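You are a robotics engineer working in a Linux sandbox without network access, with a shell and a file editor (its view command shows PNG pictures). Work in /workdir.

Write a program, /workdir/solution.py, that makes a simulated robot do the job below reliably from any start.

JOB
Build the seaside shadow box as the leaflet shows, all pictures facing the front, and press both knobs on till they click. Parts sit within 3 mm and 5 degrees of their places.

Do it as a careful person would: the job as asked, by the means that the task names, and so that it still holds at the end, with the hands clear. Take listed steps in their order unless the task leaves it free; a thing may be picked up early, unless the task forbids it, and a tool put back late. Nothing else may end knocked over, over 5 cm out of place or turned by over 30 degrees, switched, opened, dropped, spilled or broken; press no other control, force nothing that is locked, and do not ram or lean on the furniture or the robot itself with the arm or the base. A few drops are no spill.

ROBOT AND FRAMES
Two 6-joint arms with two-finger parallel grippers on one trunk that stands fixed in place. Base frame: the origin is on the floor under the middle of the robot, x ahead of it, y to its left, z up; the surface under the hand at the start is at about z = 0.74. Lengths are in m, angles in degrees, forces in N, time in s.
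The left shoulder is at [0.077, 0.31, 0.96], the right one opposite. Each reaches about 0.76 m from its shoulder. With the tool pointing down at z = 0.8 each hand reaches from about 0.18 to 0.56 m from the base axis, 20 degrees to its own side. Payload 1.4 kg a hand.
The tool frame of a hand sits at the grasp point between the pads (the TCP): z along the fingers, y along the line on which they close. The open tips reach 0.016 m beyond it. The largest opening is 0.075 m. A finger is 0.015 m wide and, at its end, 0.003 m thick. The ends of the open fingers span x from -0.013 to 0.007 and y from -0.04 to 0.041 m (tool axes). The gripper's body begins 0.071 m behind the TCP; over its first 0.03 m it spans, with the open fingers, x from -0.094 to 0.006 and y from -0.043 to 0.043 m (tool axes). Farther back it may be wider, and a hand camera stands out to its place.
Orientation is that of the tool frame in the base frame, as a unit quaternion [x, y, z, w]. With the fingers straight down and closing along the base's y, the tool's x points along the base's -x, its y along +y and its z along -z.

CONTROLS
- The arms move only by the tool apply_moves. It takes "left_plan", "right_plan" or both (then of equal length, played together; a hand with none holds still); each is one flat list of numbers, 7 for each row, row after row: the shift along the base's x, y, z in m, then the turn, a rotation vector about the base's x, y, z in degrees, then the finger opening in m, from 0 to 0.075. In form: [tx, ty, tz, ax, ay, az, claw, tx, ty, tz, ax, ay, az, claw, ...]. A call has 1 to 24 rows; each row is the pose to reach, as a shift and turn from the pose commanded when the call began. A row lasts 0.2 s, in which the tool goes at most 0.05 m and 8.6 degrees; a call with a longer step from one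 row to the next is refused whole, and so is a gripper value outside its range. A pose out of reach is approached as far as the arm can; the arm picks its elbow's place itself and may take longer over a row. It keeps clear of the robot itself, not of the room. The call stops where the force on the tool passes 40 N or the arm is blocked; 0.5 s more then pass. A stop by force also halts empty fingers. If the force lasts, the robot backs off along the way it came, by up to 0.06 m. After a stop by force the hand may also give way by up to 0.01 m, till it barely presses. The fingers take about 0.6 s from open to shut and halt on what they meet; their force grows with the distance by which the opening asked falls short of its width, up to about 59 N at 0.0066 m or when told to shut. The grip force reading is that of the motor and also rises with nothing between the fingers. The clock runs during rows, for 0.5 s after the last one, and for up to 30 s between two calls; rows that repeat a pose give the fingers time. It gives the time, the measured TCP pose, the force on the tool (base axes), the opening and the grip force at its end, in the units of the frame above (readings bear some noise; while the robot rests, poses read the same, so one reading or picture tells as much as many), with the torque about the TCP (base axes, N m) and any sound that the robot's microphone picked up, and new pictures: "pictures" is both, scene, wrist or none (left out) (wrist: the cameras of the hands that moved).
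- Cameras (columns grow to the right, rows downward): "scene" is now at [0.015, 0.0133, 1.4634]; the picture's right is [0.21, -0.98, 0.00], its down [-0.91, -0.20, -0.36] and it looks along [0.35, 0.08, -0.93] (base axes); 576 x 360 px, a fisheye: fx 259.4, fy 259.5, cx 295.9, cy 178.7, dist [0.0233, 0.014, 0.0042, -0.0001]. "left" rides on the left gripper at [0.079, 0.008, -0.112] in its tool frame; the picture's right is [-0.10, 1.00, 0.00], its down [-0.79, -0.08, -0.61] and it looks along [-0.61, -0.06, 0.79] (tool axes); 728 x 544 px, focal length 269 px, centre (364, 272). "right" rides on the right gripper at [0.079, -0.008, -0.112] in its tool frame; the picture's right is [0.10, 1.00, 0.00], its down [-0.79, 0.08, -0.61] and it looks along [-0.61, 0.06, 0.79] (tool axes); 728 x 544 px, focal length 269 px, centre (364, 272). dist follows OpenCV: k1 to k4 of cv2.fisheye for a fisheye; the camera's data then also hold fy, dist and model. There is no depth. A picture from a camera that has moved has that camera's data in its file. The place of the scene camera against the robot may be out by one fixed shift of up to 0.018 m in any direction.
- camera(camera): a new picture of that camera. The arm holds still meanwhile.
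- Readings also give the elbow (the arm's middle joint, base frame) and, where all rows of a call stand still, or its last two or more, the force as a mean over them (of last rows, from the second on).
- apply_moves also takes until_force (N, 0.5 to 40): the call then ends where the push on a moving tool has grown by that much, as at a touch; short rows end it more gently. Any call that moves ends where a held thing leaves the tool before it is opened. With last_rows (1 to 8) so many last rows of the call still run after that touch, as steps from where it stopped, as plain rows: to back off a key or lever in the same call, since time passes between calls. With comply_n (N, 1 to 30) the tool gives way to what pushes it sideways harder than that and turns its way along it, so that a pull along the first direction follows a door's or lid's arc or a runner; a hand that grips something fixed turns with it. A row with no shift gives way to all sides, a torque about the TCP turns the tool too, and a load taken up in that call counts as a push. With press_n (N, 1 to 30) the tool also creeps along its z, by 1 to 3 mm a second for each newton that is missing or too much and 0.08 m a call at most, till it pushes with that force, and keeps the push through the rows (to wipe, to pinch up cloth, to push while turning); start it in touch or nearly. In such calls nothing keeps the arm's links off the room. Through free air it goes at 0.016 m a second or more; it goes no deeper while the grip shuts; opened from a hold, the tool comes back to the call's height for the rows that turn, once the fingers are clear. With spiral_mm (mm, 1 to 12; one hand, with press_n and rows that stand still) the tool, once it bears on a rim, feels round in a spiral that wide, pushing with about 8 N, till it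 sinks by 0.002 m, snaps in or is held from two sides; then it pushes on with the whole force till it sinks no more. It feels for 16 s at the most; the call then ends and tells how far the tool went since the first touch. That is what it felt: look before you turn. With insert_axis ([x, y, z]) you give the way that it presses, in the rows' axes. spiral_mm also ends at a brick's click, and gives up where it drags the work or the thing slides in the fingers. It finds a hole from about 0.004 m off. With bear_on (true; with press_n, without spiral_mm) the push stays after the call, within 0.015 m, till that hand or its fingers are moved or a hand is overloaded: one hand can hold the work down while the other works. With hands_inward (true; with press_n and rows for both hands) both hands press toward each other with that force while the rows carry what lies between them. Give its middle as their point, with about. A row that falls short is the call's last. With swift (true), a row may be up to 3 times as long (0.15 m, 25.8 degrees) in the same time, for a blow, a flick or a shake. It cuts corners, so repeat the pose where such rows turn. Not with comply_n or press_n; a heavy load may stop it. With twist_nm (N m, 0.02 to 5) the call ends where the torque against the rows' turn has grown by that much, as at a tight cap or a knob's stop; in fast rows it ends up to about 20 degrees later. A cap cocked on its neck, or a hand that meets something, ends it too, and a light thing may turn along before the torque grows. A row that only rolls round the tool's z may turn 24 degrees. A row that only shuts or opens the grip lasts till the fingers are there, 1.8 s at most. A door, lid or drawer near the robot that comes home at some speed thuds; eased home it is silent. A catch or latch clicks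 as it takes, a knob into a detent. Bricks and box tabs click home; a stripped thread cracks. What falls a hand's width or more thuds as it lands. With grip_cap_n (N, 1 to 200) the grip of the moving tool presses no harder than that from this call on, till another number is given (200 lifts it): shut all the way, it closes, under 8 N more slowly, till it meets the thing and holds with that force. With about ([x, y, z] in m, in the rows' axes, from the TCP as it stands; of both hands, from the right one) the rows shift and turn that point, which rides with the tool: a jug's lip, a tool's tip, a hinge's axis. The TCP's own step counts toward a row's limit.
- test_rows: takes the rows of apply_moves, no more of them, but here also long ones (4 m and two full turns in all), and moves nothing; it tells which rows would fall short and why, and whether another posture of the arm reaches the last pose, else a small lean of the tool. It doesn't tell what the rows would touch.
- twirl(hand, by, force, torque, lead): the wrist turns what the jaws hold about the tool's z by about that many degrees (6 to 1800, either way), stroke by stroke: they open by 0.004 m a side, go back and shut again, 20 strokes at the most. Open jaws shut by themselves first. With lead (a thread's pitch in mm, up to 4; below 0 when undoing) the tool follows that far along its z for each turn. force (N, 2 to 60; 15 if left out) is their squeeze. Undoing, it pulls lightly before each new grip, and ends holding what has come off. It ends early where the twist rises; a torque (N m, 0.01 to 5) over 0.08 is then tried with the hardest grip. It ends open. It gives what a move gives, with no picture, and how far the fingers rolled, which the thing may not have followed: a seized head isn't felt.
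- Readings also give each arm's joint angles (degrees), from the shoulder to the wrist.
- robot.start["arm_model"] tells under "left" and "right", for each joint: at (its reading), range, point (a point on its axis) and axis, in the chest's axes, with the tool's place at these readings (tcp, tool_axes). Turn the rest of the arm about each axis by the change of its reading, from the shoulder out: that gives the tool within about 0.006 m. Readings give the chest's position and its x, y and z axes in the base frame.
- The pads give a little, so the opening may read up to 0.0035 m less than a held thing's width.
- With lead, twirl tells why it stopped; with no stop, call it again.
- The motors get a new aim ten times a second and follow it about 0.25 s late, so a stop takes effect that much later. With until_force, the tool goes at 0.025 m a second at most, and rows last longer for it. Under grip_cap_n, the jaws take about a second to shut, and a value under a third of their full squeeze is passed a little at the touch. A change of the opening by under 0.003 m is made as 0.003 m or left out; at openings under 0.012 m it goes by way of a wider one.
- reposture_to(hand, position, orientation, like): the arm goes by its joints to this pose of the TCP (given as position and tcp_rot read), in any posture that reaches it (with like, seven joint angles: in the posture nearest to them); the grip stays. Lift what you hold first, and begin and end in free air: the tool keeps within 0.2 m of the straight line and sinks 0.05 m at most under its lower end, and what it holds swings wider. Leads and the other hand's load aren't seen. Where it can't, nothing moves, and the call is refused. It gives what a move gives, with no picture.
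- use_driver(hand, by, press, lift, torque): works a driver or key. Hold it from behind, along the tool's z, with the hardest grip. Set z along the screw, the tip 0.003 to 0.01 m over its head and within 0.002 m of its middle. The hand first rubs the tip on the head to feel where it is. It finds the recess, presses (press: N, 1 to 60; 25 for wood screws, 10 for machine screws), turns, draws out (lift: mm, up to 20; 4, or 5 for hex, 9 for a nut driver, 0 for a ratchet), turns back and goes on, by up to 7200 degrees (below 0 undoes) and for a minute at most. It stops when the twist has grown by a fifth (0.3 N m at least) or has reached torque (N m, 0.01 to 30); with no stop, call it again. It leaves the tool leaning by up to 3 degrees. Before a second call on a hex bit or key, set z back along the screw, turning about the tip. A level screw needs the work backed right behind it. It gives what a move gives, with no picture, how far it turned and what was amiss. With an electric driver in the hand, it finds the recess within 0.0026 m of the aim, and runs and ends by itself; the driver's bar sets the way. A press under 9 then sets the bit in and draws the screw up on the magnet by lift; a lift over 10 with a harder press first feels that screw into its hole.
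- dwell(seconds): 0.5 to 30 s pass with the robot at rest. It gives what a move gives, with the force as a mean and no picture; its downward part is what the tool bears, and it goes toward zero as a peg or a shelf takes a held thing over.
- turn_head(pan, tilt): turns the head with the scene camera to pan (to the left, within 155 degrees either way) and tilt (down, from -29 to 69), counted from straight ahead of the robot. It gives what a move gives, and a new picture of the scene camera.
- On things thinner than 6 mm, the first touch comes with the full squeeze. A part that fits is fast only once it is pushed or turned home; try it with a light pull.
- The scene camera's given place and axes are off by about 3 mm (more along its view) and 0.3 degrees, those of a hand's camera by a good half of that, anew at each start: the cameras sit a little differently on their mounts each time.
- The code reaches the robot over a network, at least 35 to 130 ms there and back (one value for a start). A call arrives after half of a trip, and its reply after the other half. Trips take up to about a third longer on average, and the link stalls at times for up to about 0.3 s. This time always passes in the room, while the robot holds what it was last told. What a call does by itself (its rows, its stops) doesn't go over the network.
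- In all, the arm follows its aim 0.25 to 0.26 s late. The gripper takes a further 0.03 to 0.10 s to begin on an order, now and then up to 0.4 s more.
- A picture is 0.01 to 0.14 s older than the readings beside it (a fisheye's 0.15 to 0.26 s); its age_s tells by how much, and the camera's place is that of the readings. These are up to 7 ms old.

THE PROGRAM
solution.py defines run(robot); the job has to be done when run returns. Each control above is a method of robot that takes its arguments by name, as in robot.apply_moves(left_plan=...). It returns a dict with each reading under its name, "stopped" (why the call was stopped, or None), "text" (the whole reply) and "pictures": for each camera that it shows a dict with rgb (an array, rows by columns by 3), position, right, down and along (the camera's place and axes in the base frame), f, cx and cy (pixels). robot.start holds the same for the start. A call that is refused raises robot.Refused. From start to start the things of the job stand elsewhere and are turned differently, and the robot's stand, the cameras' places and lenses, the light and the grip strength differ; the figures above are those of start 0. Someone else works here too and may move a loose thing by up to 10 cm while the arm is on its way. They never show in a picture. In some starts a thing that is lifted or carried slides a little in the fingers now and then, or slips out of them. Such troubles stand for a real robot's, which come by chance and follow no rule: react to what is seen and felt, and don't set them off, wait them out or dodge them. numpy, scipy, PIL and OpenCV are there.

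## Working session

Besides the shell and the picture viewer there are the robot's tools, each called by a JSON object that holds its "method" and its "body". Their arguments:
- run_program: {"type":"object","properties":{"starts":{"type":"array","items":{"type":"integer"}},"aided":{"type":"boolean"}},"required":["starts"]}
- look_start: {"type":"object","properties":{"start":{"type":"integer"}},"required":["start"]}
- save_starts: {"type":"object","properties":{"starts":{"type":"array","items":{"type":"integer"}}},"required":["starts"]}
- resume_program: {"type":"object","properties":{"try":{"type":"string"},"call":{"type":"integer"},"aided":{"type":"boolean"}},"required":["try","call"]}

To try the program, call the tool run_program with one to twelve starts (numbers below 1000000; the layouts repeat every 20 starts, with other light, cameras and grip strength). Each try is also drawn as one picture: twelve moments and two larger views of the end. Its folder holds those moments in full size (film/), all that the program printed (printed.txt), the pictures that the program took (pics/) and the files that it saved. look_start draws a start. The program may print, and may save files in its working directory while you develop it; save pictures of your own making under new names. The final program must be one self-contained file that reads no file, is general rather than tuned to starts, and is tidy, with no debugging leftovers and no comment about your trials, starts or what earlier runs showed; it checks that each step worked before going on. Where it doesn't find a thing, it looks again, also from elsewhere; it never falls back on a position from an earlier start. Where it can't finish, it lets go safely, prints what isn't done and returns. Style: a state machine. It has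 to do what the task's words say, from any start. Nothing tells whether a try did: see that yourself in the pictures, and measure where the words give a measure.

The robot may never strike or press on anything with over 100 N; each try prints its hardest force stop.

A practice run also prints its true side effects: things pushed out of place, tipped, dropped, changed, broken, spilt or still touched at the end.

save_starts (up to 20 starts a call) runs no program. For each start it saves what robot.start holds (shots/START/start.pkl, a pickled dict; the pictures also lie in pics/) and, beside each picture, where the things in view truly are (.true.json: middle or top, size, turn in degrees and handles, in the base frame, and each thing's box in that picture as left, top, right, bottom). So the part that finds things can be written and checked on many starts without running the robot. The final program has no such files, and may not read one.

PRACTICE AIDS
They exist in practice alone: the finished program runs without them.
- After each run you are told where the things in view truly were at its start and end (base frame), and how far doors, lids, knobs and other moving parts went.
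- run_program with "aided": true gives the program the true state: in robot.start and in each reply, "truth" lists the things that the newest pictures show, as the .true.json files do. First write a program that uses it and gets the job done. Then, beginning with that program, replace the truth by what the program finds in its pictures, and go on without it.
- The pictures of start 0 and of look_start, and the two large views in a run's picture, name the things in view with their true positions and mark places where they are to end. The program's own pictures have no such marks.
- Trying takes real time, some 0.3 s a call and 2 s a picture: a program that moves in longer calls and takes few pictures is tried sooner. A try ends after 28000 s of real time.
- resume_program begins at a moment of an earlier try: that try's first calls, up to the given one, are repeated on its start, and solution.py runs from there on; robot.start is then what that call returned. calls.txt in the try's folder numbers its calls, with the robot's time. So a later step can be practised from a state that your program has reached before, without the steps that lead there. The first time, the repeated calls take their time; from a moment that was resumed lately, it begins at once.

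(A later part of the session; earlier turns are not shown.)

```bash
cd /workdir && cat src/70_plan.py; cat /tmp/exp4.py; cat dev/lk.py
```

```text
# ---------------------------------------------------------------------------
# Planning: grips, where the box should stand, and how to drag it there
# ---------------------------------------------------------------------------
TABLE = Mesh().block((100, 1200), (-900, 900), (640, TABLE_Z / MM), TABLE_COLOUR), np.eye(4)
TRUNK = (Mesh().block((-100, 155), (-490, 490), (700, 865), CHARCOAL).block((-60, 50), (-50, 50), (860, 1500), CHARCOAL)
         .block((0, 120), (240, 360), (860, 1020), CHARCOAL).block((0, 120), (-360, -240), (860, 1020), CHARCOAL),
         np.eye(4))
NEIGHBOURS = Mesh().block((190, 500), (-140, 200), (0, 110), WHITE)
PICK_GAP, RELEASE_GAP, BRUSH = 18 * MM, 8.5 * MM, 3 * MM


def strain(clearance, spare, least=2.0):
    """The cost of a pose with so much clearance and so many degrees to spare; infinite if they are too few."""
    feasible = (np.asarray(clearance) > 1.5 * MM) & (spare > least)
    return np.where(feasible, 0.012 / np.maximum(clearance, MM) + 20 / np.maximum(spare, 1), np.inf)


def level_poses(x, y, yaw):
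    """Poses on the table for arrays of places and headings."""
    x, y, yaw = np.broadcast_arrays(x, y, yaw)
    poses = np.zeros(x.shape + (4, 4))
    poses[..., :3, :3] = spins(np.array([0, 0, 1.0]), np.radians(yaw))
    poses[..., 3] = np.stack([x, y, np.full(x.shape, TABLE_Z), np.ones(x.shape)], -1)
    return poses


def levelled(T):
    return level_poses(T[0, 3], T[1, 3], heading(T))


def with_load(part, held):
    """Probes of the hand and of a part that it holds at a pose."""
    return np.vstack([hand_probes(part.thickness), np.c_[apply(held, part.skin[:, :3]), part.skin[:, 3]]])


def way_in(part, tool, obstacles, held):
    """The clearance on the way down to a tool pose that seats a part, and the height at which that way starts."""
    probes, hand = with_load(part, held), hand_probes(part.thickness + RELEASE_GAP)
    height = part.entry + 0.014
    while height < 0.14 and obstacles.clearance(shift(z=height) @ tool, probes) < 0.014:
        height += 0.007
    return min(obstacles.clearance(shift(z=z) @ tool, hand) for z in np.arange(0, height, 0.02)), height


def apart(first, second):
    """The least gap between two sets of balls."""
    return (np.linalg.norm(first[:, None, :3] - second[:, :3], axis=2) - first[:, 3:] - second[:, 3]).min()


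def camera_ring():
    """Poses all round the origin from which a hand's camera sees it clear of the fingers, and how awkward each is."""
    inward = pose(matrix=np.array([[0, 0, -1], [-1, 0, 0], [0, 1, 0.0]]))
    places = [turn("z", azimuth) @ turn("y", -elevation) @ shift(x=distance) @ inward for azimuth in range(0, 360, 15)
              for elevation in (25, 35, 45, 55, 65, 77) for distance in (0.22, 0.27, 0.32, 0.39)]
    aims = list(itertools.product((0, 30, -30, 60, -60), (0, 27, -27)))
    turned = [turn("z", roll) @ turn("y", pan) @ turn("x", -13 if pan else -19) for roll, pan in aims]
    costs = np.tile(np.abs(aims) @ (1 / 150, 1 / 60), len(places))
    return (np.array(places)[:, None] @ turned).reshape(-1, 4, 4), costs


RING, RING_COSTS = camera_ring()


class Floor:
    """How far each place on the table is from the things that stand on it."""
    CELL, CORNER = 0.004, np.array([0.0, -0.9])

    def __init__(self, items, front):
        free = np.ones((450, 250), np.uint8)
        for mesh, T in items:
            corners = (apply(T, mesh.packed().corners)[:, :2] - self.CORNER) / self.CELL
            cv2.fillConvexPoly(free, cv2.convexHull(np.rint(corners).astype(np.int32)), 0)
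        free[:, :int(front / self.CELL)] = 0
        inside = cv2.distanceTransform(1 - free, cv2.DIST_L2, 5)
        self.field = (cv2.distanceTransform(free, cv2.DIST_L2, 5) - inside) * self.CELL

    def clearance(self, thing, poses):
        """The gap round the thing's footprint at each pose."""
        ring = thing.mesh.footprint()[:, :2]
        outline = np.vstack([np.linspace(a, b, 10, endpoint=False) for a, b in zip(ring, np.roll(ring, 1, 0))])
        points = outline @ np.swapaxes(poses[..., :2, :2], -1, -2) + poses[..., None, :2, 3]
        cells = np.clip(np.rint((points - self.CORNER) / self.CELL).astype(int), 0, (249, 449))
        return self.field[cells[..., 1], cells[..., 0]].min(-1)


class Planner:
    """Chooses poses that are within reach and clear of the room."""

    def __init__(self, kit, arms):
        self.kit, self.arms, self.seatings, self.homes = kit, arms, {}, {}

    def obstacles(self, arm=None, without=()):
        """What a hand has to keep clear of; with an arm given, the other arm too."""
        items = [thing.item() for thing in self.kit.things() if thing not in without] + [TABLE, TRUNK]
        if self.homes:
            items.append((NEIGHBOURS, self.homes[self.kit.boards["right"]]))
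        for other in self.arms.values():
            if arm is not None and other is not arm:
                items += other.items() + other.links()
        return Obstacles(items)

    def front(self):
        """How near to the robot the box may come: the table's edge lies a little before the boards."""
        return max(0.18, np.mean([apply(home, (0, -0.14, 0))[0] for home in self.homes.values()]) - 0.055)

    def floor(self, mover):
        riders = self.kit.with_riders(mover)
        items = [thing.item() for thing in self.kit.things() if thing not in riders]
        return Floor(items, self.front() if mover is self.kit.box else 0)

    def opening(self, part, tool, lift):
        """The opening that leaves the most room on both sides of the fingers, on their way up from a part."""
        obstacles = self.obstacles(without=[part])

        def tightness(extra):
            hand = hand_probes(part.thickness + extra)
            outside = min(obstacles.clearance(shift(z=z) @ tool, hand) for z in np.linspace(0, lift, 4))
            return 2 / extra + 1 / max(outside, 0.1 * MM)

        return part.thickness + min((RELEASE_GAP, 12 * MM, PICK_GAP, 24 * MM), key=tightness)

    def pick_options(self, part, least=2.0, move=np.eye(4), grips=None):
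        """For each grip, the cost of taking the part (moved, if a move is given), the grip to use, and the lift."""
        arm, obstacles, options = self.arms[part.side], self.obstacles(without=[part]), []
        if part.parent is arm.tool:
            return [(0.0, inverse(part.local), 0.0)]
        shut, narrow, wide = (hand_probes(part.thickness + extra) for extra in (0, RELEASE_GAP, PICK_GAP))

        def cost_of(tools, spare):
            """Where there is little room the fingers open less, and beside a loose part they may brush a thing."""
            inner = obstacles.clearance(tools[0], shut)
            room = min(inner, *(obstacles.clearance(tool, wide) for tool in tools))
            if room > 6 * MM:
                return strain(room, spare)
            room = min(inner, *(obstacles.clearance(tool, narrow) for tool in tools))
            return min(2 + strain(room, spare), 12 + strain(room + BRUSH * (part.parent is None), spare))

        usable = {option[0] for option in self.seating(part)} if grips is None else range(len(grips))
        for number, (grip, awkward) in enumerate(grips or part.grips):
            lift = max(part.height - apply(grip, PINCH)[2], part.depth) + 0.016
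            best = np.inf, grip, lift
            for turned in part.turns * (number in usable):
                tools = [shift(z=z) @ part.pose() @ turned @ grip for z in (0, lift / 2, lift)]
                spare = arm.solve(move @ tools)[1].min()
                if spare > least:
                    best = min(best, (awkward + cost_of(tools, spare), turned @ grip, lift), key=by_first)
            options.append(best)
        return options

    def pick_costs(self, part, least=2.0, move=np.eye(4)):
        return np.array([cost for cost, _, _ in self.pick_options(part, least, move)])

    def seating(self, part):
        """For each grip and turn of the part: its number, the tool's poses in the box (down and up), and the clearance.

        A part in the hand has just the one grip, which may brush what is round it.
        """
        held = part.parent is self.arms[part.side].tool
        if held or part not in self.seatings:
            earlier = self.kit.parts[:self.kit.parts.index(part)]
            obstacles = Obstacles([(self.kit.box.mesh, np.eye(4))] + [(other.mesh, other.seat) for other in earlier])
            grips, options = [inverse(part.local)] if held else [grip for grip, _ in part.grips], []
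            for (number, grip), turned in itertools.product(enumerate(grips), part.turns):
                tool = part.seat @ turned @ grip
                clearance, height = way_in(part, tool, obstacles, inverse(grip))
                if clearance + BRUSH * held > 1.5 * MM:
                    options.append((number, np.array([tool, shift(z=height) @ tool]), clearance + BRUSH * held))
            if held:
                return options
            self.seatings[part] = options
        return self.seatings[part]

    def build_costs(self, part, picks, boxes, least):
        """The cost of building the part in, for each grip (rows) and each pose of the box (columns).

        Every way of seating it is tried for the last pose, only the best ones for the rest.
        """
        costs = np.full((len(picks), len(boxes)), np.inf)
        options = sorted(self.seating(part), key=lambda option: picks[option[0]] + 0.012 / option[2])
        least = np.broadcast_to(least, len(boxes))
        for rank, (number, tools, clearance) in enumerate(options):
            if np.isfinite(picks[number]):
                some = slice(0 if rank < 48 else -1, None)
                spare = self.arms[part.side].solve(boxes[some, None] @ tools)[1].min(1)
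                cost = picks[number] + strain(clearance, spare, least[some])
                costs[number, some] = np.minimum(costs[number, some], cost)
        return costs

    def seat_option(self, part, held, brush=0.0):
        """The cost, the seat in the box and the height to start from, for a part held at a pose in the hand."""
        arm, obstacles, best = self.arms[part.side], self.obstacles(without=[part]), (np.inf, part.seat, 0)
        for turned in part.turns:
            tool = self.kit.box.pose() @ part.seat @ turned @ inverse(held)
            if arm.solve(tool)[1] > 1:
                clearance, height = way_in(part, tool, obstacles, held)
                cost = strain(clearance + brush, arm.solve([tool, shift(z=height) @ tool])[1].min(), 1)
                best = min(best, (cost, part.seat @ turned, height), key=by_first)
        return best

    def grip_for(self, part):
        """The best (grip, lift) with which the part can be both taken and built in as things stand, or None."""
        options = self.pick_options(part)
        costs = self.build_costs(part, [cost for cost, _, _ in options], self.kit.box.pose()[None], 3)[:, 0]
        for brush, number in itertools.product((0, BRUSH), np.argsort(costs)[:min(np.isfinite(costs).sum(), 16)]):
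            _, grip, lift = options[number]
            if np.isfinite(self.seat_option(part, inverse(grip), brush)[0]):
                return grip, lift
        return None

    def box_goal(self, parts, inertia=None):
        """A new pose of the box at which as many as can be of the next parts go in with ease, or None.

        With inertia the present pose competes too, by that much cheaper, and None is given if it wins.
        """
        box, here = self.kit.box, self.kit.box.pose()
        middle = np.mean([home[1, 3] for home in self.homes.values()])
        x, y, yaw = (values.ravel() for values in np.meshgrid(
            self.front() + np.arange(0.07, 0.27, 0.01), middle + np.arange(-0.16, 0.17, 0.02), np.arange(0, 360, 7.5)))
        boxes = level_poses(x, y, yaw)
        room, behind = self.floor(box).clearance(box, boxes), Floor([self.kit.leaflet.item()], 0).clearance(box, boxes)
        effort = np.abs(wrap(yaw - heading(here))) / 60 + 8 * np.hypot(x - here[0, 3], y - here[1, 3])
        free = (room > 0.012) & (behind > 0.035) & (effort > 0.1)
        boxes, total = boxes[free], (effort + 0.06 / np.clip(room, MM, 0.05))[free]
        least = np.full(len(boxes), 4.5)
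        if inertia is not None:
            boxes, total, least = np.vstack([boxes, [here]]), np.r_[total, -inertia], np.r_[least, 3]
        for part in parts:
            picks = self.pick_costs(part)
            if np.isinf(picks.min()):
                picks = [3 * awkward for _, awkward in part.grips]
            costs = self.build_costs(part, picks, boxes, least).min(0)
            served = np.isfinite(costs)
            if not served.any():
                if part is parts[0]:
                    return None
                break
            boxes, total, least = boxes[served], (total + 0.4 * costs)[served], least[served]
        goal = boxes[total.argmin()]
        return None if np.array_equal(goal, here) else goal

    def board_goal(self, board, parts):
        """The nearest pose of a board at which its next part, and if can be the rest, are in easy reach; or None."""
        parts = [part for part in parts if part is parts[0] or part.parent is board]
        room = 0.1 + apply(inverse(self.homes[board]), board.pose()[:3, 3])[1]
        if self.kit.lies_on(board, parts[0].pose()[:3, 3]):
            for wanted, least, pull in itertools.product((parts, parts[:1]), (11, 7), np.arange(0.02, room, 0.01)):
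                goal = board.pose() @ shift(y=-pull)
                move = goal @ inverse(board.pose())
                if all(np.isfinite(self.pick_costs(part, least, move).min()) for part in wanted):
                    return goal
        return None

    def track(self, thing, goal):
        """Level poses along which the thing slides to a goal with room around it."""
        start, floor = thing.pose(), self.floor(thing)
        a, b, arc = start[:2, 3], goal[:2, 3], wrap(heading(goal) - heading(start))
        offsets = np.stack(np.meshgrid(*[np.arange(-0.12, 0.121, 0.02)] * 2), -1).reshape(-1, 2)
        vias, shares, best = (a + b) / 2 + offsets, np.linspace(0, 3, 37), (np.inf, None)
        ends = floor.clearance(thing, np.array([start, goal]))
        needed = np.minimum(0.025, np.minimum(ends[0] + 0.015 * shares, ends[1] + 0.015 * shares[::-1]) - 0.004)
        pull = np.interp(shares, range(4), (0, 1, 1, 0))[:, None]
        places = np.where(shares[:, None] < 1.5, a, b) * (1 - pull) + vias[:, None] * pull
        for first, second in ((0.5, 0.5), (0.25, 0.75), (0, 1), (0, 0.5), (0.5, 1), (0, 0), (1, 1)):
            yaws = heading(start) + arc * np.interp(shares, range(4), (0, first, second, 1))
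            poses = level_poses(places[..., 0], places[..., 1], yaws)
            costs = (np.linalg.norm(vias - a, axis=1) + np.linalg.norm(vias - b, axis=1) + 0.1 * np.hypot(*offsets.T)
                     + 20 * np.maximum(needed - floor.clearance(thing, poses), 0).max(1))
            best = min(best, (costs.min(), poses[costs.argmin()]), key=by_first)
        return best[1]

    def haul(self, thing, track):
        """How to drag a thing along as much of a track as can be: arm, grip, thickness, and number of poses."""
        free = [arm for arm in self.arms.values() if arm.opening > 0]
        riders = self.kit.with_riders(thing)
        holds = [(place, thickness, None, 0) for place, thickness in self.kit.handles[thing]]
        holds += [(part.local @ at(x, 0, 70), part.thickness, part, 4) for part in riders[1:]
                  if part.depth == HOLDER_DEPTH * MM for x in (0, 22, -22)]
        if self.kit.lid in riders and thing is self.kit.box:
            holds.append((self.kit.lid.local @ at(0, 0, 15), self.kit.lid.thickness, self.kit.lid, 8))
        room, best = self.obstacles(without=riders), (np.inf, None)
        for place, thickness, rider, extra in holds:
            own = Obstacles([other.item() for other in riders if other is not rider])
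            hand = hand_probes(thickness + PICK_GAP)
            for (grip, awkward), arm in itertools.product(grips_at(place, leans=(0, 20, -20)), free):
                angles, spare = arm.solve(track @ grip)
                spare = np.minimum.accumulate(np.minimum(spare, arm.solve(shift(z=0.035) @ track @ grip)[1]))
                smooth = np.cumprod(np.abs(np.diff(angles, axis=0, prepend=angles[:1])).max(1) < 60) > 0
                count = int(((spare > 3) & smooth).sum())
                if count > 3 and 2 * (len(track) - count) < best[0]:
                    clearance = min([own.clearance(shift(z=z) @ thing.pose() @ grip, hand) for z in (0, 0.02)]
                                    + [room.clearance(T @ grip, hand) - 0.004 for T in track[:count:4]])
                    cost = 2 * (len(track) - count) + extra + awkward + strain(clearance, spare[count - 1])
                    best = min(best, (cost, (arm, grip, thickness, count)), key=by_first)
        return best[1]

    def viewpoints(self, arm, point, costs, company):
        """Tool poses, the best first, from which a hand's camera sees a point and its arm keeps off some balls.

        costs tells how much each place of the camera's ring is disliked.
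        """
        tools = shift(*point) @ RING @ inverse(arm.camera.local)
        angles, spare = arm.solve(tools)
        costs = np.where(spare > 6, costs + RING_COSTS + 4 / np.maximum(spare, 6), np.inf)
        sights = point + np.linspace(0.2, 0.9, 8)[:, None, None] * RING[:, :3, 3]
        hidden = Obstacles([TRUNK]).distances(sights.reshape(-1, 3)).min(0).reshape(len(sights), -1).min(0) < 0.025
        costs, obstacles, hand, used = costs + 3 * hidden, self.obstacles(), hand_probes(arm.opening), set()
        for k in np.argsort(costs)[:np.isfinite(costs).sum()]:
            place = tuple(RING[k, :3, 3].round(3))
            if place not in used and obstacles.clearance(tools[k], hand) > 0.035:
                if apart(arm.balls(angles[k]), company) > 0.06:
                    used.add(place)
                    yield tools[k]

    def overlooks(self, arm, place, distance=0.32, steepness=0.9):
        """Tool poses for a look down on a place, from about a distance and a sine of elevation."""
        distances = np.linalg.norm(RING[:, :3, 3], axis=1)
        costs = np.abs(distances - distance) / 0.05 + np.abs(RING[:, 2, 3] / distances - steepness) / 0.1
        other = next(other for other in self.arms.values() if other is not arm)
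        return self.viewpoints(arm, np.add(place, (0, 0, 0.03)), costs, other.balls(other.joints.angles))

    def lookouts(self, arm, holder, part, seated):
        """Tool poses, the best first, from which a free hand's camera sees the face of a plate in the other hand.

        It is to be seen where it is, and also with the holder's tool at the pose that seats it.
        """
        tools = holder.pose(), seated
        company = np.vstack([holder.balls(angles) for angles in holder.solve(tools)[0]])
        scenery = [thing.item() for thing in self.kit.things() if thing is not part] + holder.links() + [TRUNK]
        point = np.mean([apply(tool @ part.local, (0, 0, part.height / 2)) for tool in tools], 0)
        places = RING[:, :3, 3]
        facing = -places @ part.pose()[:3, 1] / (places ** 2).sum(1)
        costs = -2 * np.maximum(facing, -0.8 * facing) - 4 * np.minimum(arm.outward * places[:, 1], 0.05)

        def merit(tool):
            camera, areas = tool @ arm.camera.local, []
            for held in tools:
                items = [(part.mesh, held @ part.local), *hand_items(held, holder.width), *hand_items(tool, arm.width)]
                areas.append((render(items + scenery, camera, arm.lens.scaled(0.4), 1)[1] == 0).sum())
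            return (areas[0] + 0.5 * areas[1]) * (1 if (camera[:3, 3] - point) @ part.pose()[:3, 1] < 0 else 0.7)

        found = [(merit(tool), tool) for tool in itertools.islice(self.viewpoints(arm, point, costs, company), 8)]
        if apart(arm.balls(arm.joints.angles), company) > 0.05:
            found.append((1.4 * merit(arm.pose()), arm.pose()))
        return [tool for merit, tool in sorted(found, key=lambda pair: -pair[0]) if merit > 0]



CYCLE = [0]
def tt(j, tag):
    arm = j.fitting.arm
    j.snap(arm)
    t = [t for t in TRUTH["now"] if "wheel" in t["name"]]
    log("  TILT", tag, t[0]["tilt"] if t else None, t[0]["centre"] if t else None, state_of(j) if tag == "held" else "", "hand", f6(arm.error(REF[0], PINCH)[0]), "w%.1f" % (arm.width * 1000))
REF = [None]
def release(self):
    fitting = self.fitting
    arm, part = fitting.arm, fitting.part
    variant = CYCLE[0] % 2
    log("STATE release exp", CYCLE[0], "variant", variant, state_of(self))
    lift = self.lift
    fitting.square()
    if variant:
        arm.relax()
        self.check(fitting, [arm])
        beside = part.pose()[:3, 3] - (fitting.base.pose() @ fitting.seat)[:3, 3]
        arm.settle(shift(*beside) @ fitting.aim(0), fitting.foot(), sigmas(3, (0.5, 3, 3)), 3, free=False)
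    REF[0] = arm.pose()
    tt(self, "held")
    arm.jaws(0.028)
    tt(self, "OPEN %d" % variant)
    self.belief.put(part, fitting.base, fitting.seat, sigmas((0.5, 0.5, 1.5), (1.5, 1, 0.7)))
    CYCLE[0] += 1
    if CYCLE[0] >= 18: raise KeyboardInterrupt
    if [t for t in TRUTH["now"] if "wheel" in t["name"]][0]["tilt"] < 2:
        side = (1, -1)[CYCLE[0] // 2 % 2]
        here = arm.pose()
        arm.jaws(0.012)
        arm.glide([shift(*self.kit.box.pose()[:3, 1] * side * (0.007 + 0.001 * (CYCLE[0] % 3))) @ here, here], pace=0.004, free=False)
        arm.jaws(0.028)
    arm.rise(lift, pace=0.006)
    view = self.sight(arm, self.kit.box)
    self.fit_lean(view, part)
    self.part = part
    cost, self.grip, self.lift = min(self.plan.pick_options(self.part, grips=self.part.crowns), key=by_first)
    return self.pick
Job.release = release
"""usage: lk.py RUN LOOK[,LOOK..] [crop x0,y0,x1,y1] : picture beside overlay after refit"""
exec(open('/workdir/dev/load.py').read())
import json
from PIL import Image
_d=open('/workdir/dev/dbg.py').read()
exec(_d[_d.index('def f3'):_d.index('TNAME')]);exec(_d[_d.index('def unsnap'):_d.index('def wrap_method')])
class R0:
    def __init__(s,start): s.start=start
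def open_run(run):
    d=glob.glob(f'/workdir/runs/*{run}')[-1];S=pickle.load(open(d+'/snaps.pkl','rb'))
    st=dict(S['start']);st['pictures']={c:dict(json.load(open(f'{d}/pics/000_{c}.json')),rgb=np.zeros((544,728,3),np.uint8)) for c in('left','right')}
    S['files']=sorted((f for f in glob.glob(d+'/pics/*.png') if '/000_' not in f),key=lambda f:int(os.path.basename(f).split('_')[0]))
    assert len(S['files'])==len(S['looks']),(len(S['files']),len(S['looks']))
    return Job(R0(st)),S
def get_view(job,S,n):
    s=S['looks'][n];unsnap(job,s);side,c=list(s['shot'].items())[0]
    fs=[S['files'][n]]
    c=dict(c,rgb=np.array(Image.open(fs[0]).convert('RGB')))
    N={t.name:t for t in job.belief.things};N[None]=None;main=[(x[0],[N[n] for n in x[1:]]) for x in s['steps']]
    if side=='scene': return View(job.belief,overhead_picture(c)[0],job.head),main
    return View(job.belief,hand_picture(c),job.arms[side].camera,job.screens),main
if __name__=='__main__':
    job,S=open_run(sys.argv[1]);rows=[]
    box=[int(x) for x in sys.argv[3].split(',')] if len(sys.argv)>3 else [200,130,530,420]
    for n in map(int,sys.argv[2].split(',')):
        v,main=get_view(job,S,n);m=[getattr(job,f)(v,*a) for f,a in main];print(n,[vars(x) if isinstance(x,Match) else x for x in m])
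        k=min(10,760/(box[2]-box[0]));o=overlay(v.picture,v.camera.pose(),[t.item() for t in job.kit.things()]+v.screens(),k)
        raw=cv2.resize(v.picture.rgb,o.shape[1::-1],interpolation=cv2.INTER_CUBIC);sl=np.s_[int(box[1]*k):int(box[3]*k),int(box[0]*k):int(box[2]*k)]
        rows.append(np.hstack([raw[sl],o[sl]]))
    Image.fromarray(np.vstack(rows)).save('/workdir/v/a.png')
```

```bash
cd /workdir && grep -n "STATE\|TROUBLE" runs/027_start47/log.txt | sed -n 1,200p | awk '{$1="";print}' | cut -c1-150 | tail -60; grep -n "STATE pick top" runs/027_start47/log.txt
```

```text
 392 1167 STATE inspect big wheel
 393 1168 STATE straighten right side panel
 393 1168 STATE pick big wheel x0 lean0 yaw-0
 401 1182 STATE insert big wheel in hand (-0.7 0.0 -0.9)(-0.1 -0.3 -0.0) eyes 1
 403 1184 STATE release big wheel
 409 1195 STATE inspect big wheel
 410 1197 STATE straighten right side panel
 410 1197 STATE pick big wheel x0 lean0 yaw-0
 421 1212 STATE insert big wheel in hand (0.4 0.0 -0.1)(-0.0 -0.2 -0.0) eyes 1
 423 1216 STATE release big wheel
 430 1227 STATE inspect big wheel
 431 1229 STATE pick right side panel x0 lean-15 yaw-0
 441 1256 STATE carry right side panel
 447 1286 STATE insert right side panel in hand (-1.3 -0.0 -0.0)(0.0 -0.3 0.0) eyes 2
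 467 1332 STATE release right side panel
 469 1336 STATE inspect right side panel
 471 1339 STATE pick sky x0 lean-15 yaw180
 482 1359 STATE carry sky
 490 1395 STATE insert sky in hand (-0.3 -0.0 0.2)(0.1 -0.9 -0.1) eyes 2
 508 1429 STATE release sky
 510 1433 STATE inspect sky
 512 1436 STATE pick pane x0 lean-15 yaw180
 520 1455 STATE carry pane
 525 1477 STATE insert pane in hand (0.2 -0.0 0.8)(0.5 0.2 0.0) eyes 2
 541 1513 STATE release pane
 543 1517 STATE inspect pane
 545 1520 STATE review top frame
 550 1534 STATE arrange top frame
 550 1536 STATE pick top frame x0 lean0 yaw180
 560 1558 STATE carry top frame
 565 1585 TROUBLE the box is not in sight
 565 1585 STATE recover top frame
 568 1597 STATE survey top frame
 571 1610 STATE carry top frame
 575 1634 STATE make_way top frame
 575 1634 STATE put_back top frame
 579 1651 STATE insert top frame in hand (-3.9 -0.0 1.6)(0.2 -20.5 -0.0) eyes 1
 584 1664 TROUBLE the right arm was stopped: stopped in row 9 (right hand): the force on the tool passed its limit at 42 N (the readings are from afte
 584 1664 STATE recover top frame
 588 1677 STATE survey top frame
 590 1686 STATE make_way top frame
 590 1687 STATE drag top frame box (0.317 -0.018) 39 -> (0.320 -0.043) 112
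 610 1790 STATE carry top frame
 616 1818 STATE insert top frame in hand (-4.0 0.0 1.6)(0.1 -20.5 -0.0) eyes 1
 640 1867 STATE release top frame
 642 1870 STATE inspect top frame
 643 1871 STATE arrange front knob
 643 1873 STATE pick front knob x0 lean0 yaw180
 660 1896 STATE carry front knob
 664 1908 STATE insert front knob in hand (-0.8 0.0 -1.4)(-0.2 1.6 0.1) eyes 1
 675 1930 STATE press front knob
 680 1950 STATE release front knob
 682 1953 STATE inspect front knob
 682 1954 STATE pick back knob x0 lean0 yaw180
 695 1972 STATE carry back knob
 699 1988 STATE insert back knob in hand (0.5 0.0 1.3)(-0.7 2.2 0.1) eyes 1
 717 2027 STATE press back knob
 722 2046 STATE release back knob
 724 2049 STATE inspect back knob
 724 2049 STATE tidy
710: 550 1536 STATE pick top frame x0 lean0 yaw180
```

```bash
cd /workdir && sed -n 710,800p runs/027_start47/log.txt | cut -c1-220; sed -n 1,270p src/40_parts.py | grep -n "lid\|LID\|RAILS" 
```

```text
 550 1536 STATE pick top frame x0 lean0 yaw180
 552 1546   reach right (0.237 -0.277 0.806) (0.7 -0.4 -1.2)(0.1 -0.3 -0.1) q (5 7 140 35 90 13) off (-0.1 -0.3 0.2 -2.5 0.4 -0.5) w38.1
 553 1547   look#145R panel board  500:0.99:0.91 d2.6 (0.8 -2.6 -2.1)(-0.6 -0.0 -0.2) err(-2 -2 -1) y-0.2 t0/0 
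 553 1547     spot top frame 500:0.90 d0.6 (-0.3 -0.1 0.0)(-0.0 0.0 -0.1) err(-2 -2 -0) y0.2 t0/0 => 
 553 1547   settle 0 (-0.9 -2.0 -2.8)(-0.1 0.3 -0.4) -> (-0.9 -2.0 -2.8)(-0.1 0.3 -0.4)
 554 1549   glide (0.2 1.1 -0.1)(0.2 0.1 -0.1) w38.1 F(-1.3 -0.8 0.9) T(0.00 0.00 0.01)
 555 1550   look#146R panel board  500:0.93:0.86 d1.2 (-0.3 -0.2 0.1)(-0.1 -0.0 0.1) err(-2 -2 -1) y-0.2 t0/0 
 555 1550     spot top frame 500:0.79 d1.0 (0.0 -0.0 0.0)(0.0 0.0 0.0) err(-2 -2 -0) y0.2 t0/0 => 
 558 1554   settle 3 (-0.3 0.8 -2.2)(0.2 0.1 0.1) -> (1.2 0.3 0.4)(-0.0 -0.5 0.1)
 559 1556   jaws 13.1 (-0.3 -0.0 -0.0)(0.1 -0.1 0.0) F(-0.2 0.1 0.4) T(0.05 0.03 -0.01)
 560 1558   glide (-1.2 -1.1 1.1)(-0.0 0.5 -0.1) w13.1 F(0.1 1.1 -1.8) T(0.01 -0.04 0.01)
 560 1558 STATE carry top frame 
 562 1571   reach right (0.319 -0.018 0.904) (13.0 5.4 -6.2)(0.7 -2.8 -0.3) q (45 39 70 78 90 7) off (-0.1 -0.3 0.2 -2.7 0.4 -0.4) w13.1
 563 1574   seek box False (0.318 -0.019 0.741) 38 err(-2 -2 -0) y0.5 t0/0
 563 1574   look#147R box LOST 500:0.24:0.70/500:0.24:0.70 d2.7 (0.0 0.0 0.0)(0.0 0.0 0.0) err(-2 -2 -0) y0.5 t0/0 BAD:box 500:0.24,beach huts 82:0.23,left side panel 131:0.00
 564 1581   wait
 565 1585   seek box False (0.318 -0.019 0.741) 38 err(-2 -2 -0) y0.5 t0/0
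 565 1585   look#148R box LOST 500:0.27:0.70/500:0.31:0.71 d2.7 (0.0 0.0 0.0)(0.0 0.0 0.0) err(-2 -2 -0) y0.5 t0/0 BAD:box 500:0.31,beach huts 82:0.24,left side panel 131:0.00
 565 1585 TROUBLE the box is not in sight
 565 1585 STATE recover top frame 
 566 1591   jaws 28.2 (-1.4 0.7 -2.0)(-0.1 -0.4 -0.2) F(-0.2 -0.5 -0.1) T(0.02 -0.03 0.02)
 567 1594   jaws 13.1 (0.3 0.4 0.3)(0.0 -0.1 -0.1) F(-1.8 -2.3 1.5) T(-0.24 0.10 -0.02)
 568 1597   glide (-1.2 0.3 2.6)(-0.1 0.0 0.0) w13.1 F(-0.2 0.0 -2.0) T(0.01 -0.04 0.02)
 568 1597 STATE survey top frame 
 570 1607   reach right (0.186 -0.480 0.990) (-0.6 -0.8 -0.3)(-0.2 0.2 -0.1) q (-53 -0 103 80 89 3) off (-0.1 -0.3 0.2 -2.7 0.4 -0.4) w13.1
 571 1610 STATE carry top frame 
 573 1622   reach right (0.318 -0.017 0.904) (6.4 6.7 -9.7)(1.8 -0.7 -0.4) q (46 38 69 77 91 7) off (-0.0 -0.3 0.2 -2.7 0.4 -0.4) w13.1
 574 1625   seek box True (0.317 -0.018 0.740) 38 err(-3 -1 -1) y0.4 t0/0
 574 1626   look#150R box  500:0.43:0.73/500:0.42:0.73/500:0.41:0.73 d4.0 (-0.0 3.3 0.5)(0.9 0.2 -0.0) err(-2 -1 -0) y0.4 t0/0 
 575 1633   seek box True (0.318 -0.018 0.740) 38 err(-2 -1 -1) y0.3 t0/0
 575 1633   look#151R box  500:0.43:0.73/500:0.43:0.73/500:0.44:0.74 d0.4 (-0.0 0.0 0.0)(0.0 0.0 -0.0) err(-2 -1 -0) y0.4 t0/0 
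 575 1634     spot top frame 500:0.85 d6.9 (6.8 -0.0 -1.3)(-0.2 -20.1 0.0) err(-3 -1 -1) y-0.2 t20/19 => (-0.3 -8.7 41.5)(-2.8 -19.4 0.9)
 575 1634 STATE make_way top frame 
 575 1634 STATE put_back top frame 
 577 1648   reach right (0.241 -0.278 0.809) (2.4 -1.5 -14.6)(-0.3 -1.7 1.2) q (2 26 120 59 85 10) off (0.0 -0.3 0.2 -2.7 0.7 -0.3) w13.4
 578 1650   look#152R panel board  500:0.91:0.89 d2.8 (2.2 -2.5 -1.4)(-0.4 -0.3 -0.1) err(-2 -2 -1) y-0.2 t0/0 
 579 1651   look#153R panel board  500:0.94:0.90 d0.4 (-0.1 -0.1 0.1)(0.0 0.0 0.0) err(-2 -2 -1) y-0.2 t0/0 
 579 1651     spot top frame 500:0.06 d7.4 (0.0 0.0 0.0)(0.0 0.0 0.0) err(0 -2 -7) y1.0 t2/38 => (-0.9 4.3 50.2)(0.7 1.4 -1.1)
 579 1651 STATE insert top frame in hand (-3.9 -0.0 1.6)(0.2 -20.5 -0.0) eyes 1
 582 1657   settle 3 (0.9 -4.3 -20.1)(-0.7 -1.4 1.1) -> (3.8 -3.0 -18.6)(-0.0 -1.7 0.7)
 583 1661    TEXT ['stopped in row 9 (right hand): the force on the tool passed its limit at 42 N (the readings are from after the stop); the commanded pose is now the measured one']
 584 1664   wait
 584 1664 TROUBLE the right arm was stopped: stopped in row 9 (right hand): the force on the tool passed its limit at 42 N (the readings are from after the stop); the commanded pose is now the measured one
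 584 1664 STATE recover top frame 
 585 1666   jaws 28.2 (-0.4 -0.1 -0.4)(0.0 -0.3 0.0) F(0.2 -0.1 0.0) T(0.04 0.00 -0.02)
 586 1668   jaws 13.4 (0.0 0.0 0.0)(0.0 0.0 0.0) F(3.4 0.6 4.6) T(-0.17 0.14 0.07)
 588 1677   glide (-7.9 0.3 11.1)(-0.2 1.5 -0.1) w13.4 F(0.0 0.3 -1.7) T(0.01 -0.03 -0.05)
 588 1677 STATE survey top frame 
 589 1684   reach right (0.186 -0.480 0.990) (-6.6 -3.8 8.2)(0.3 1.5 -0.1) q (-52 -0 104 77 90 3) off (-0.0 -0.3 0.2 -2.7 0.5 -0.4) w13.4
 590 1686 STATE make_way top frame 
 590 1687 STATE drag top frame box (0.317 -0.018) 39 -> (0.320 -0.043) 112
 592 1701   reach left (0.369 0.049 0.874) (-1.5 1.2 0.0)(0.6 0.2 0.1) q (39 45 67 72 91 -12) off (-0.4 0.1 0.4 -4.2 -1.2 -1.0) w22.1
 593 1702   look#155L box  500:0.91:0.82 d3.9 (1.5 -0.7 -0.4)(0.0 -0.1 -0.0) err(-2 -1 -0) y0.5 t0/0 
 593 1702   settle 0 (-1.2 2.0 0.3)(0.6 0.2 -0.0) -> (-1.2 2.0 0.3)(0.6 0.2 -0.0)
 594 1706   glide (-0.5 0.1 -0.2)(0.2 0.2 -0.1) w22.1 F(-2.3 1.1 0.1) T(-0.02 0.02 0.02)
 595 1707   look#156L box  500:0.90:0.81 d1.4 (0.0 0.1 -0.2)(0.1 -0.0 0.1) err(-2 -1 -0) y0.6 t0/0 BAD:big wheel 226:0.35
 596 1709   settle 1 (-1.0 -0.3 -2.0)(0.1 0.2 -0.0) -> (1.2 -0.2 1.4)(0.3 -0.4 -0.1)
 597 1712   jaws 2.9 (-0.7 -0.0 0.4)(0.1 -0.2 0.0) F(-3.4 2.5 0.1) T(0.00 -0.02 -0.06)
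 598 1721   glide (-4.1 -3.4 -2.6)(-0.1 0.8 -0.6) w3.2 F(3.1 -1.6 2.5) T(0.09 0.07 -0.36)
 599 1731   glide (-2.9 -1.7 -2.5)(-0.1 0.4 0.1) w3.2 F(3.3 -0.5 0.3) T(-0.02 0.00 -0.36)
 600 1740   glide (-5.6 -2.4 -2.6)(0.1 0.7 -0.1) w2.9 F(3.0 -0.6 2.4) T(-0.01 0.06 -0.32)
 601 1744   glide (-5.2 -2.6 -2.4)(0.1 0.7 0.1) w2.9 F(4.4 -1.6 3.1) T(0.07 0.24 -0.13)
 602 1749   glide (-4.6 -2.7 -2.6)(0.1 0.7 0.1) w2.9 F(2.1 0.2 2.2) T(0.07 0.18 -0.13)
 603 1753   glide (-4.6 -2.7 -2.4)(-0.0 0.5 0.1) w2.9 F(-0.2 1.3 2.3) T(0.05 0.08 -0.10)
 604 1762   glide (-4.2 -2.0 -2.5)(0.2 0.5 -0.7) w2.9 F(3.1 -0.6 0.5) T(0.03 0.07 -0.28)
 605 1772   glide (-3.5 -1.5 -2.5)(0.0 0.2 -0.3) w2.9 F(0.5 -0.8 1.1) T(-0.03 0.03 -0.32)
 606 1781   glide (-4.2 -1.3 -2.4)(-0.0 0.1 0.1) w3.2 F(2.5 -0.3 1.6) T(0.01 0.02 -0.33)
 607 1784    relax (-10.9 -215.4 206.8)(-9.4 -20.6 -46.6) F(-1.1 0.3 0.8) T(0.04 0.04 -0.11)
 607 1784   towed (1.8 -5.7 0.3)(-0.3 -0.1 -0.2)
 608 1786   jaws 22.1 (-0.2 0.2 0.0)(-0.0 0.1 0.0) F(-0.3 0.2 0.3) T(0.02 -0.01 -0.01)
 609 1788   glide (-1.7 -0.9 2.3)(-0.2 -0.1 -0.0) w22.1 F(0.9 0.2 -0.6) T(-0.06 -0.01 0.04)
 610 1790   look#157L box  500:0.95:0.84 d11.6 (-0.1 2.1 1.3)(0.2 0.1 -1.1) err(-1 -0 -1) y0.2 t0/0 BAD:big wheel 211:0.36
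 610 1790 STATE carry top frame 
 610 1790   reach right (0.325 -0.043 0.905) NO WAY
 612 1802   reach left (0.186 0.480 0.990) (-1.0 -1.9 -1.3)(-0.5 -0.0 -0.3) q (-52 1 102 82 92 4) off (-0.3 0.1 0.4 -4.2 -1.2 -1.0) w22.1
 614 1815   reach right (0.325 -0.043 0.905) (-7.7 -7.1 -2.0)(-0.7 2.9 0.7) q (28 21 101 57 72 98) off (0.0 -0.3 0.2 -2.7 0.5 -0.4) w13.4
 615 1816   look#158R box  352:0.65:0.69 d3.0 (3.1 -1.0 0.0)(-0.1 -0.6 0.2) err(-1 -1 -1) y0.2 t0/0 
 616 1818   look#159R box  350:0.63:0.69 d0.4 (0.0 -0.0 -0.0)(0.0 -0.0 0.0) err(-1 -1 -1) y0.2 t0/0 
 616 1818     spot top frame 500:0.16 d10.5 (0.0 0.0 0.0)(0.0 0.0 0.0) err(-2 -3 -6) y-0.7 t3/20 => (10.5 7.5 35.5)(0.8 -3.4 -0.8)
 616 1818 STATE insert top frame in hand (-4.0 0.0 1.6)(0.1 -20.5 -0.0) eyes 1
 619 1826   settle 3 (-10.5 -7.5 -6.0)(-0.8 3.4 0.8) -> (-7.0 -6.9 -0.3)(-1.2 2.0 0.2)
 620 1829   glide (-2.0 -6.5 0.9)(-1.5 1.3 0.0) w13.4 F(0.1 -2.8 7.0) T(-0.45 -0.43 -0.12)
 623 1835   settle 3 (-2.7 -7.3 -0.0)(-1.5 1.3 0.0) -> (-2.2 -6.3 0.8)(-0.8 1.1 -0.3)
 624 1836   look#160R box  359:0.72:0.81 d1.1 (0.1 1.2 0.2)(0.2 -0.1 0.0) err(-1 -1 -1) y0.2 t0/0 
 624 1836     spot top frame 500:0.84 d10.5 (-1.6 0.4 2.7)(1.5 7.7 -0.2) err(-2 -1 -1) y0.5 t7/7 => (0.6 8.1 22.5)(2.6 6.4 0.1)
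 627 1843   settle 3 (-0.6 -8.1 -2.0)(-2.6 -6.4 -0.1) -> (-0.9 1.5 5.7)(0.8 -0.1 -0.0)
 628 1844   look#161R box  412:0.73:0.86 d1.3 (-0.2 -0.8 0.4)(-0.2 -0.1 -0.0) err(-1 -1 -1) y0.2 t0/0 
 628 1844     spot top frame 500:0.87 d0.7 (-0.0 0.0 -0.0)(0.0 0.0 0.0) err(-2 -1 -1) y0.3 t1/1 => (0.3 -1.1 14.5)(-0.7 0.2 0.0)
 634 1856   settle 6 (-0.3 1.1 5.0)(0.7 -0.2 -0.0) -> (-0.5 1.9 1.4)(0.0 -0.3 0.0)
 635 1857    down (0.2 -1.1 8.7)(-0.6 0.2 0.1) F(0.1 -0.5 0.1) T(0.06 0.01 0.05)
 636 1859    down (0.2 -1.5 1.6)(-1.3 0.1 0.1) F(-1.9 -1.4 1.9) T(-0.06 -0.18 -0.06)
5:BOARD_TOP, FLOOR_TOP, POST_TOP, PIN_TOP, LID_THICKNESS, SOCKET_DEPTH = 7.0, 12.0, 103.0, 118.5, 5.8, 8.6
161:SIDE_HOLDERS, SKY_HOLDER, PANE_HOLDER, RAILS = ((66, 85), (-66, 85)), (-30, 115), (-30, 60), (-108, 48)
188:def lid_mesh():
189:    mesh, top = Mesh(), LID_THICKNESS
```

```bash
cd /workdir && for r in runs/02[1467]_start*; do echo $r $(grep -h "STATE insert top frame" $r/log.txt | sed 's/.*in hand//; s/eyes.*//' | tr '\n' ' ') "|" $(grep -h "STATE pick top frame" $r/log.txt | sed 's/.*top frame//' | tr '\n' ' '); done
```

```text
runs/021_start15 (0.7 -0.0 -1.3)(0.1 0.5 0.0) | x0 lean0 yaw180
runs/021_start4 |
runs/021_start6 (-0.5 0.0 0.5)(-0.2 -0.5 0.0) | x0 lean0 yaw180
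runs/021_start9 (-0.5 0.0 0.3)(-0.2 0.1 0.1) | x0 lean0 yaw180
runs/024_start11 |
runs/024_start12 (0.4 0.0 -0.7)(-0.3 0.1 0.1) | x0 lean-15 yaw180
runs/024_start13 (0.3 -0.0 -0.1)(-0.0 0.1 0.1) | x0 lean-15 yaw180
runs/024_start14 (-0.1 -0.0 4.1)(0.1 -0.5 0.0) | x0 lean0 yaw-0
runs/024_start16 |
runs/024_start17 |
runs/024_start18 |
runs/024_start9 (-0.4 0.0 0.1)(0.4 -0.2 0.1) | x0 lean0 yaw180
runs/026_start19 (0.6 0.0 -0.5)(0.3 0.3 -0.0) | x-12 lean-15 yaw180
runs/026_start21 (0.4 -0.0 -0.6)(0.4 0.1 0.1) | x0 lean0 yaw180
runs/026_start29 (-0.1 0.0 -0.7)(-0.1 0.1 -0.0) | x0 lean0 yaw180
runs/026_start31 (0.4 0.0 2.2)(-0.0 -0.2 0.1) | x0 lean0 yaw180
runs/026_start33 (-0.4 0.0 1.4)(-0.2 -0.1 0.0) | x0 lean-15 yaw-0
runs/026_start36 (0.5 0.0 3.2)(-0.2 -0.4 0.1) | x0 lean-15 yaw-0 x0 lean-15 yaw180
runs/026_start37 (0.2 -0.0 6.6)(0.3 -1.0 -0.1) | x0 lean0 yaw180
runs/026_start38 (0.3 -0.0 2.8)(-0.2 -1.4 0.0) | x0 lean0 yaw180
runs/027_start40 (-1.0 0.0 -0.9)(-0.0 0.3 0.1) | x0 lean0 yaw180
runs/027_start42 (0.1 0.0 0.3)(-0.1 0.0 0.0) | x0 lean0 yaw180
runs/027_start43 (-2.5 0.0 1.8)(-0.9 -11.4 0.0) | x0 lean0 yaw180
runs/027_start44 (-1.5 0.0 -1.0)(-0.4 -0.6 -0.0) (0.5 -0.0 0.9)(-0.0 -0.1 0.0) | x0 lean-15 yaw180 x0 lean-15 yaw180 x0 lean-15 yaw180 x0 lean-15 yaw180 x0 lean-15 yaw180 x0 lean-15 yaw180
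runs/027_start45 (-0.5 0.0 3.3)(-0.2 -0.9 -0.0) | x0 lean0 yaw180 x0 lean0 yaw180
runs/027_start46 (-1.1 -0.0 3.8)(-0.2 -1.6 0.0) | x0 lean0 yaw180
runs/027_start47 (-3.9 -0.0 1.6)(0.2 -20.5 -0.0) (-4.0 0.0 1.6)(0.1 -20.5 -0.0) | x0 lean0 yaw180
runs/027_start49 (0.6 0.0 -0.4)(0.1 0.1 0.0) | x0 lean0 yaw180
runs/027_start50 (0.4 0.0 -0.4)(-0.1 0.2 -0.2) | x-12 lean-30 yaw180
runs/027_start55 (-0.6 0.0 -0.7)(-0.2 0.3 -0.0) | x0 lean0 yaw180
runs/027_start58 (2.1 -0.0 1.2)(-0.4 0.5 0.0) | x0 lean0 yaw180
runs/027_start59 (-0.2 0.0 -0.2)(0.1 0.1 -0.0) | x0 lean-15 yaw180
```

```bash
cd /workdir && sed -n 186,205p src/40_parts.py; for r in 027_start47 027_start43 027_start46; do echo $r; grep -h "STATE insert" runs/$r/log.txt | cut -c1-130; done; grep -n -A14 "STATE pick top frame" runs/027_start43/log.txt | cut -c1-200 | head -40
```

```text
def lid_mesh():
    mesh, top = Mesh(), LID_THICKNESS
    for s in (-1, 1):
        mesh.block((-88, 88), (44 * s, 62 * s), (0, top), WALNUT, WALNUT_TOP)
        mesh.block((68 * s, 88 * s), (-44, 44), (0, top), WALNUT, WALNUT_TOP)
        mesh.block((70 * s, 83.3 * s), (-7, 7), (top, 17), WALNUT)
    for x, y in PINS:
        mesh.face([(*corner, top + 0.05) for corner in disc(x, y, 3.5)], (50, 34, 24), (0, 0, 1))
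    return mesh.block((-83, 83), (-7, 7), (17, 27.3), WALNUT, WALNUT_TOP)


def knob_mesh():
    return Mesh().drum(0, 0, (0, 14.3), (9, 9), RED, False).drum(0, 0, (14.3, 17), (9, 6.6), (195, 52, 54))


def leaflet_mesh():
    """The leaflet on its easel, with its title and pictures as plain patches."""
    patches = [(rectangle(-182, -20, 272, 284), (130, 128, 126)), (rectangle(-143, -58, 18, 80), (140, 112, 95)),
027_start47
  50  193 STATE insert surf in hand (1.8 -0.0 1.0)(-0.1 0.4 -0.1) eyes 2
  82  285 STATE insert beach huts in hand (0.9 0.0 -0.5)(0.4 -0.7 -0.0) eyes 2
 112  377 STATE insert boat in hand (-1.0 0.0 0.1)(-0.2 -0.6 0.0) eyes 2
 149  493 STATE insert wave in hand (-2.5 -0.0 0.2)(0.1 0.1 0.0) eyes 2
 208  703 STATE insert pier in hand (-1.0 -0.0 0.0)(-0.1 0.2 -0.0) eyes 2
 246  822 STATE insert lighthouse in hand (-1.0 0.0 -1.0)(0.4 -0.2 -0.1) eyes 2
 280  922 STATE insert big wheel in hand (-1.8 0.0 -0.7)(0.2 0.5 0.1) eyes 2
 316 1002 STATE insert beach huts in hand (0.4 -0.0 -0.6)(0.0 0.0 0.0) eyes 1
 346 1082 STATE insert left side panel in hand (1.3 -0.0 0.4)(0.0 -0.1 0.0) eyes 2
 383 1152 STATE insert big wheel in hand (-0.1 0.0 0.7)(-0.1 -0.2 -0.0) eyes 1
 401 1182 STATE insert big wheel in hand (-0.7 0.0 -0.9)(-0.1 -0.3 -0.0) eyes 1
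 421 1212 STATE insert big wheel in hand (0.4 0.0 -0.1)(-0.0 -0.2 -0.0) eyes 1
 447 1286 STATE insert right side panel in hand (-1.3 -0.0 -0.0)(0.0 -0.3 0.0) eyes 2
 490 1395 STATE insert sky in hand (-0.3 -0.0 0.2)(0.1 -0.9 -0.1) eyes 2
 525 1477 STATE insert pane in hand (0.2 -0.0 0.8)(0.5 0.2 0.0) eyes 2
 579 1651 STATE insert top frame in hand (-3.9 -0.0 1.6)(0.2 -20.5 -0.0) eyes 1
 616 1818 STATE insert top frame in hand (-4.0 0.0 1.6)(0.1 -20.5 -0.0) eyes 1
 664 1908 STATE insert front knob in hand (-0.8 0.0 -1.4)(-0.2 1.6 0.1) eyes 1
 699 1988 STATE insert back knob in hand (0.5 0.0 1.3)(-0.7 2.2 0.1) eyes 1
027_start43
  58  206 STATE insert surf in hand (-1.7 -0.0 1.8)(0.6 -0.3 -0.0) eyes 2
  89  289 STATE insert beach huts in hand (1.5 0.0 0.3)(0.5 -1.1 -0.0) eyes 2
 126  387 STATE insert boat in hand (-0.2 0.0 -0.4)(-0.2 0.1 0.0) eyes 2
 163  486 STATE insert wave in hand (1.0 -0.0 0.6)(0.3 -0.5 -0.0) eyes 2
 200  587 STATE insert pier in hand (0.5 -0.0 0.5)(0.2 -0.8 -0.0) eyes 2
 230  673 STATE insert lighthouse in hand (-0.0 -0.0 -1.4)(0.6 -0.6 -0.0) eyes 2
 257  737 STATE insert lighthouse in hand (-0.1 0.0 0.6)(-0.0 -0.9 -0.0) eyes 1
 287  794 STATE insert big wheel in hand (0.5 -0.0 0.5)(0.1 -0.3 0.0) eyes 2
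 323  901 STATE insert left side panel in hand (0.8 -0.0 1.7)(0.1 -1.0 -0.0) eyes 2
 357  978 STATE insert right side panel in hand (1.1 0.0 1.8)(-0.1 -0.3 -0.0) eyes 2
 399 1078 STATE insert sky in hand (0.3 -0.0 -0.3)(0.7 -0.5 -0.0) eyes 2
 434 1165 STATE insert pane in hand (0.3 0.0 0.2)(0.6 -0.5 -0.0) eyes 2
 478 1282 STATE insert top frame in hand (-2.5 0.0 1.8)(-0.9 -11.4 0.0) eyes 1
 504 1354 STATE insert front knob in hand (-0.7 -0.0 0.9)(0.2 1.0 -0.3) eyes 1
 534 1441 STATE insert back knob in hand (-0.2 0.0 0.2)(-0.0 0.2 -0.0) eyes 1
027_start46
  60  224 STATE insert surf in hand (1.9 -0.0 -1.3)(0.2 -1.2 -0.1) eyes 2
  89  310 STATE insert beach huts in hand (-0.2 -0.0 0.5)(0.6 -0.5 0.0) eyes 2
 128  411 STATE insert boat in hand (-0.6 0.0 1.0)(-0.7 -0.2 -0.0) eyes 2
 168  521 STATE insert wave in hand (0.9 0.0 -0.2)(0.4 -0.1 -0.0) eyes 2
 201  617 STATE insert pier in hand (-0.1 0.0 -0.6)(0.5 -0.1 -0.0) eyes 2
 238  738 STATE insert lighthouse in hand (0.1 0.0 -0.7)(0.5 -0.3 -0.1) eyes 2
 276  851 STATE insert big wheel in hand (-0.6 -0.0 0.2)(-0.3 -0.6 0.0) eyes 2
 304  915 STATE insert big wheel in hand (0.4 0.0 -0.7)(0.1 0.6 -0.0) eyes 1
 348 1036 STATE insert left side panel in hand (0.6 -0.0 -0.0)(-0.1 -0.3 -0.0) eyes 2
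 385 1126 STATE insert right side panel in hand (0.4 0.0 1.0)(-0.3 0.1 -0.0) eyes 2
 430 1238 STATE insert sky in hand (0.6 -0.0 0.3)(0.5 0.1 0.1) eyes 2
 474 1343 STATE insert pane in hand (1.6 -0.0 1.9)(0.4 0.6 -0.1) eyes 2
 510 1443 STATE insert top frame in hand (-1.1 -0.0 3.8)(-0.2 -1.6 0.0) eyes 1
 535 1511 STATE insert front knob in hand (0.1 0.0 1.6)(-0.0 0.4 -0.1) eyes 1
 571 1619 STATE insert back knob in hand (0.5 -0.0 -1.1)(-0.1 0.1 0.2) eyes 1
603: 463 1235 STATE pick top frame x0 lean0 yaw180
604- 465 1244   reach right (0.259 -0.400 0.815) (0.5 2.2 -1.6)(-0.1 -0.3 0.0) q (-33 3 140 27 83 -11) off (0.2 0.0 0.6 5.1 2.0 0.1) w38.1
605- 466 1245   look#127R panel board  500:0.97:0.92 d2.4 (3.2 -2.7 -1.8)(-0.6 -0.7 -0.1) err(-0 -1 -1) y-0.1 t0/0 
606- 466 1245     spot top frame 500:0.93 d0.8 (0.7 -1.1 -0.3)(0.0 0.0 0.1) err(-1 -1 1) y0.4 t7/7 => 
607- 466 1245   settle 0 (0.5 -2.0 -2.9)(-1.0 -0.0 0.0) -> (0.5 -2.0 -2.9)(-1.0 -0.0 0.0)
608- 467 1247   glide (-0.2 -0.4 0.6)(-0.0 -0.2 0.3) w38.1 F(0.0 -0.3 1.8) T(0.08 0.01 -0.01)
609- 468 1248   look#128R panel board  500:0.97:0.97 d1.2 (-0.1 -0.1 0.1)(-0.1 -0.1 0.1) err(-0 -1 -1) y-0.1 t0/0 
610- 468 1248     spot top frame 500:0.90 d1.2 (-0.1 0.1 -0.3)(-0.0 0.0 0.0) err(-1 -0 1) y0.4 t7/7 => 
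611- 469 1249   settle 1 (-0.4 -0.7 -1.7)(-0.1 -0.2 0.5) -> (0.1 -0.0 0.1)(-0.2 -0.2 -0.1)
612- 470 1251   jaws 13.4 (0.0 -0.2 -0.1)(-0.0 0.0 0.0) F(-0.0 0.1 0.2) T(0.00 -0.01 0.02)
613- 471 1254   glide (0.1 -0.5 0.2)(0.1 0.2 0.0) w13.4 F(0.3 -0.1 -2.1) T(0.02 -0.02 -0.05)
614- 471 1254 STATE carry top frame 
615- 473 1269   reach right (0.319 -0.062 0.905) (0.9 -0.8 -0.7)(0.5 -0.3 0.0) q (40 23 93 59 88 41) off (0.2 -0.0 0.7 5.0 1.7 0.2) w13.4
616- 474 1270   look#129R box  500:0.64:0.83 d3.1 (-0.9 2.4 1.2)(0.5 0.2 -0.2) err(-0 1 0) y-0.2 t0/0 
617- 475 1272   look#130R box  500:0.65:0.83 d0.4 (-0.0 0.0 0.1)(0.0 0.0 -0.0) err(-0 1 0) y-0.2 t0/0 
```

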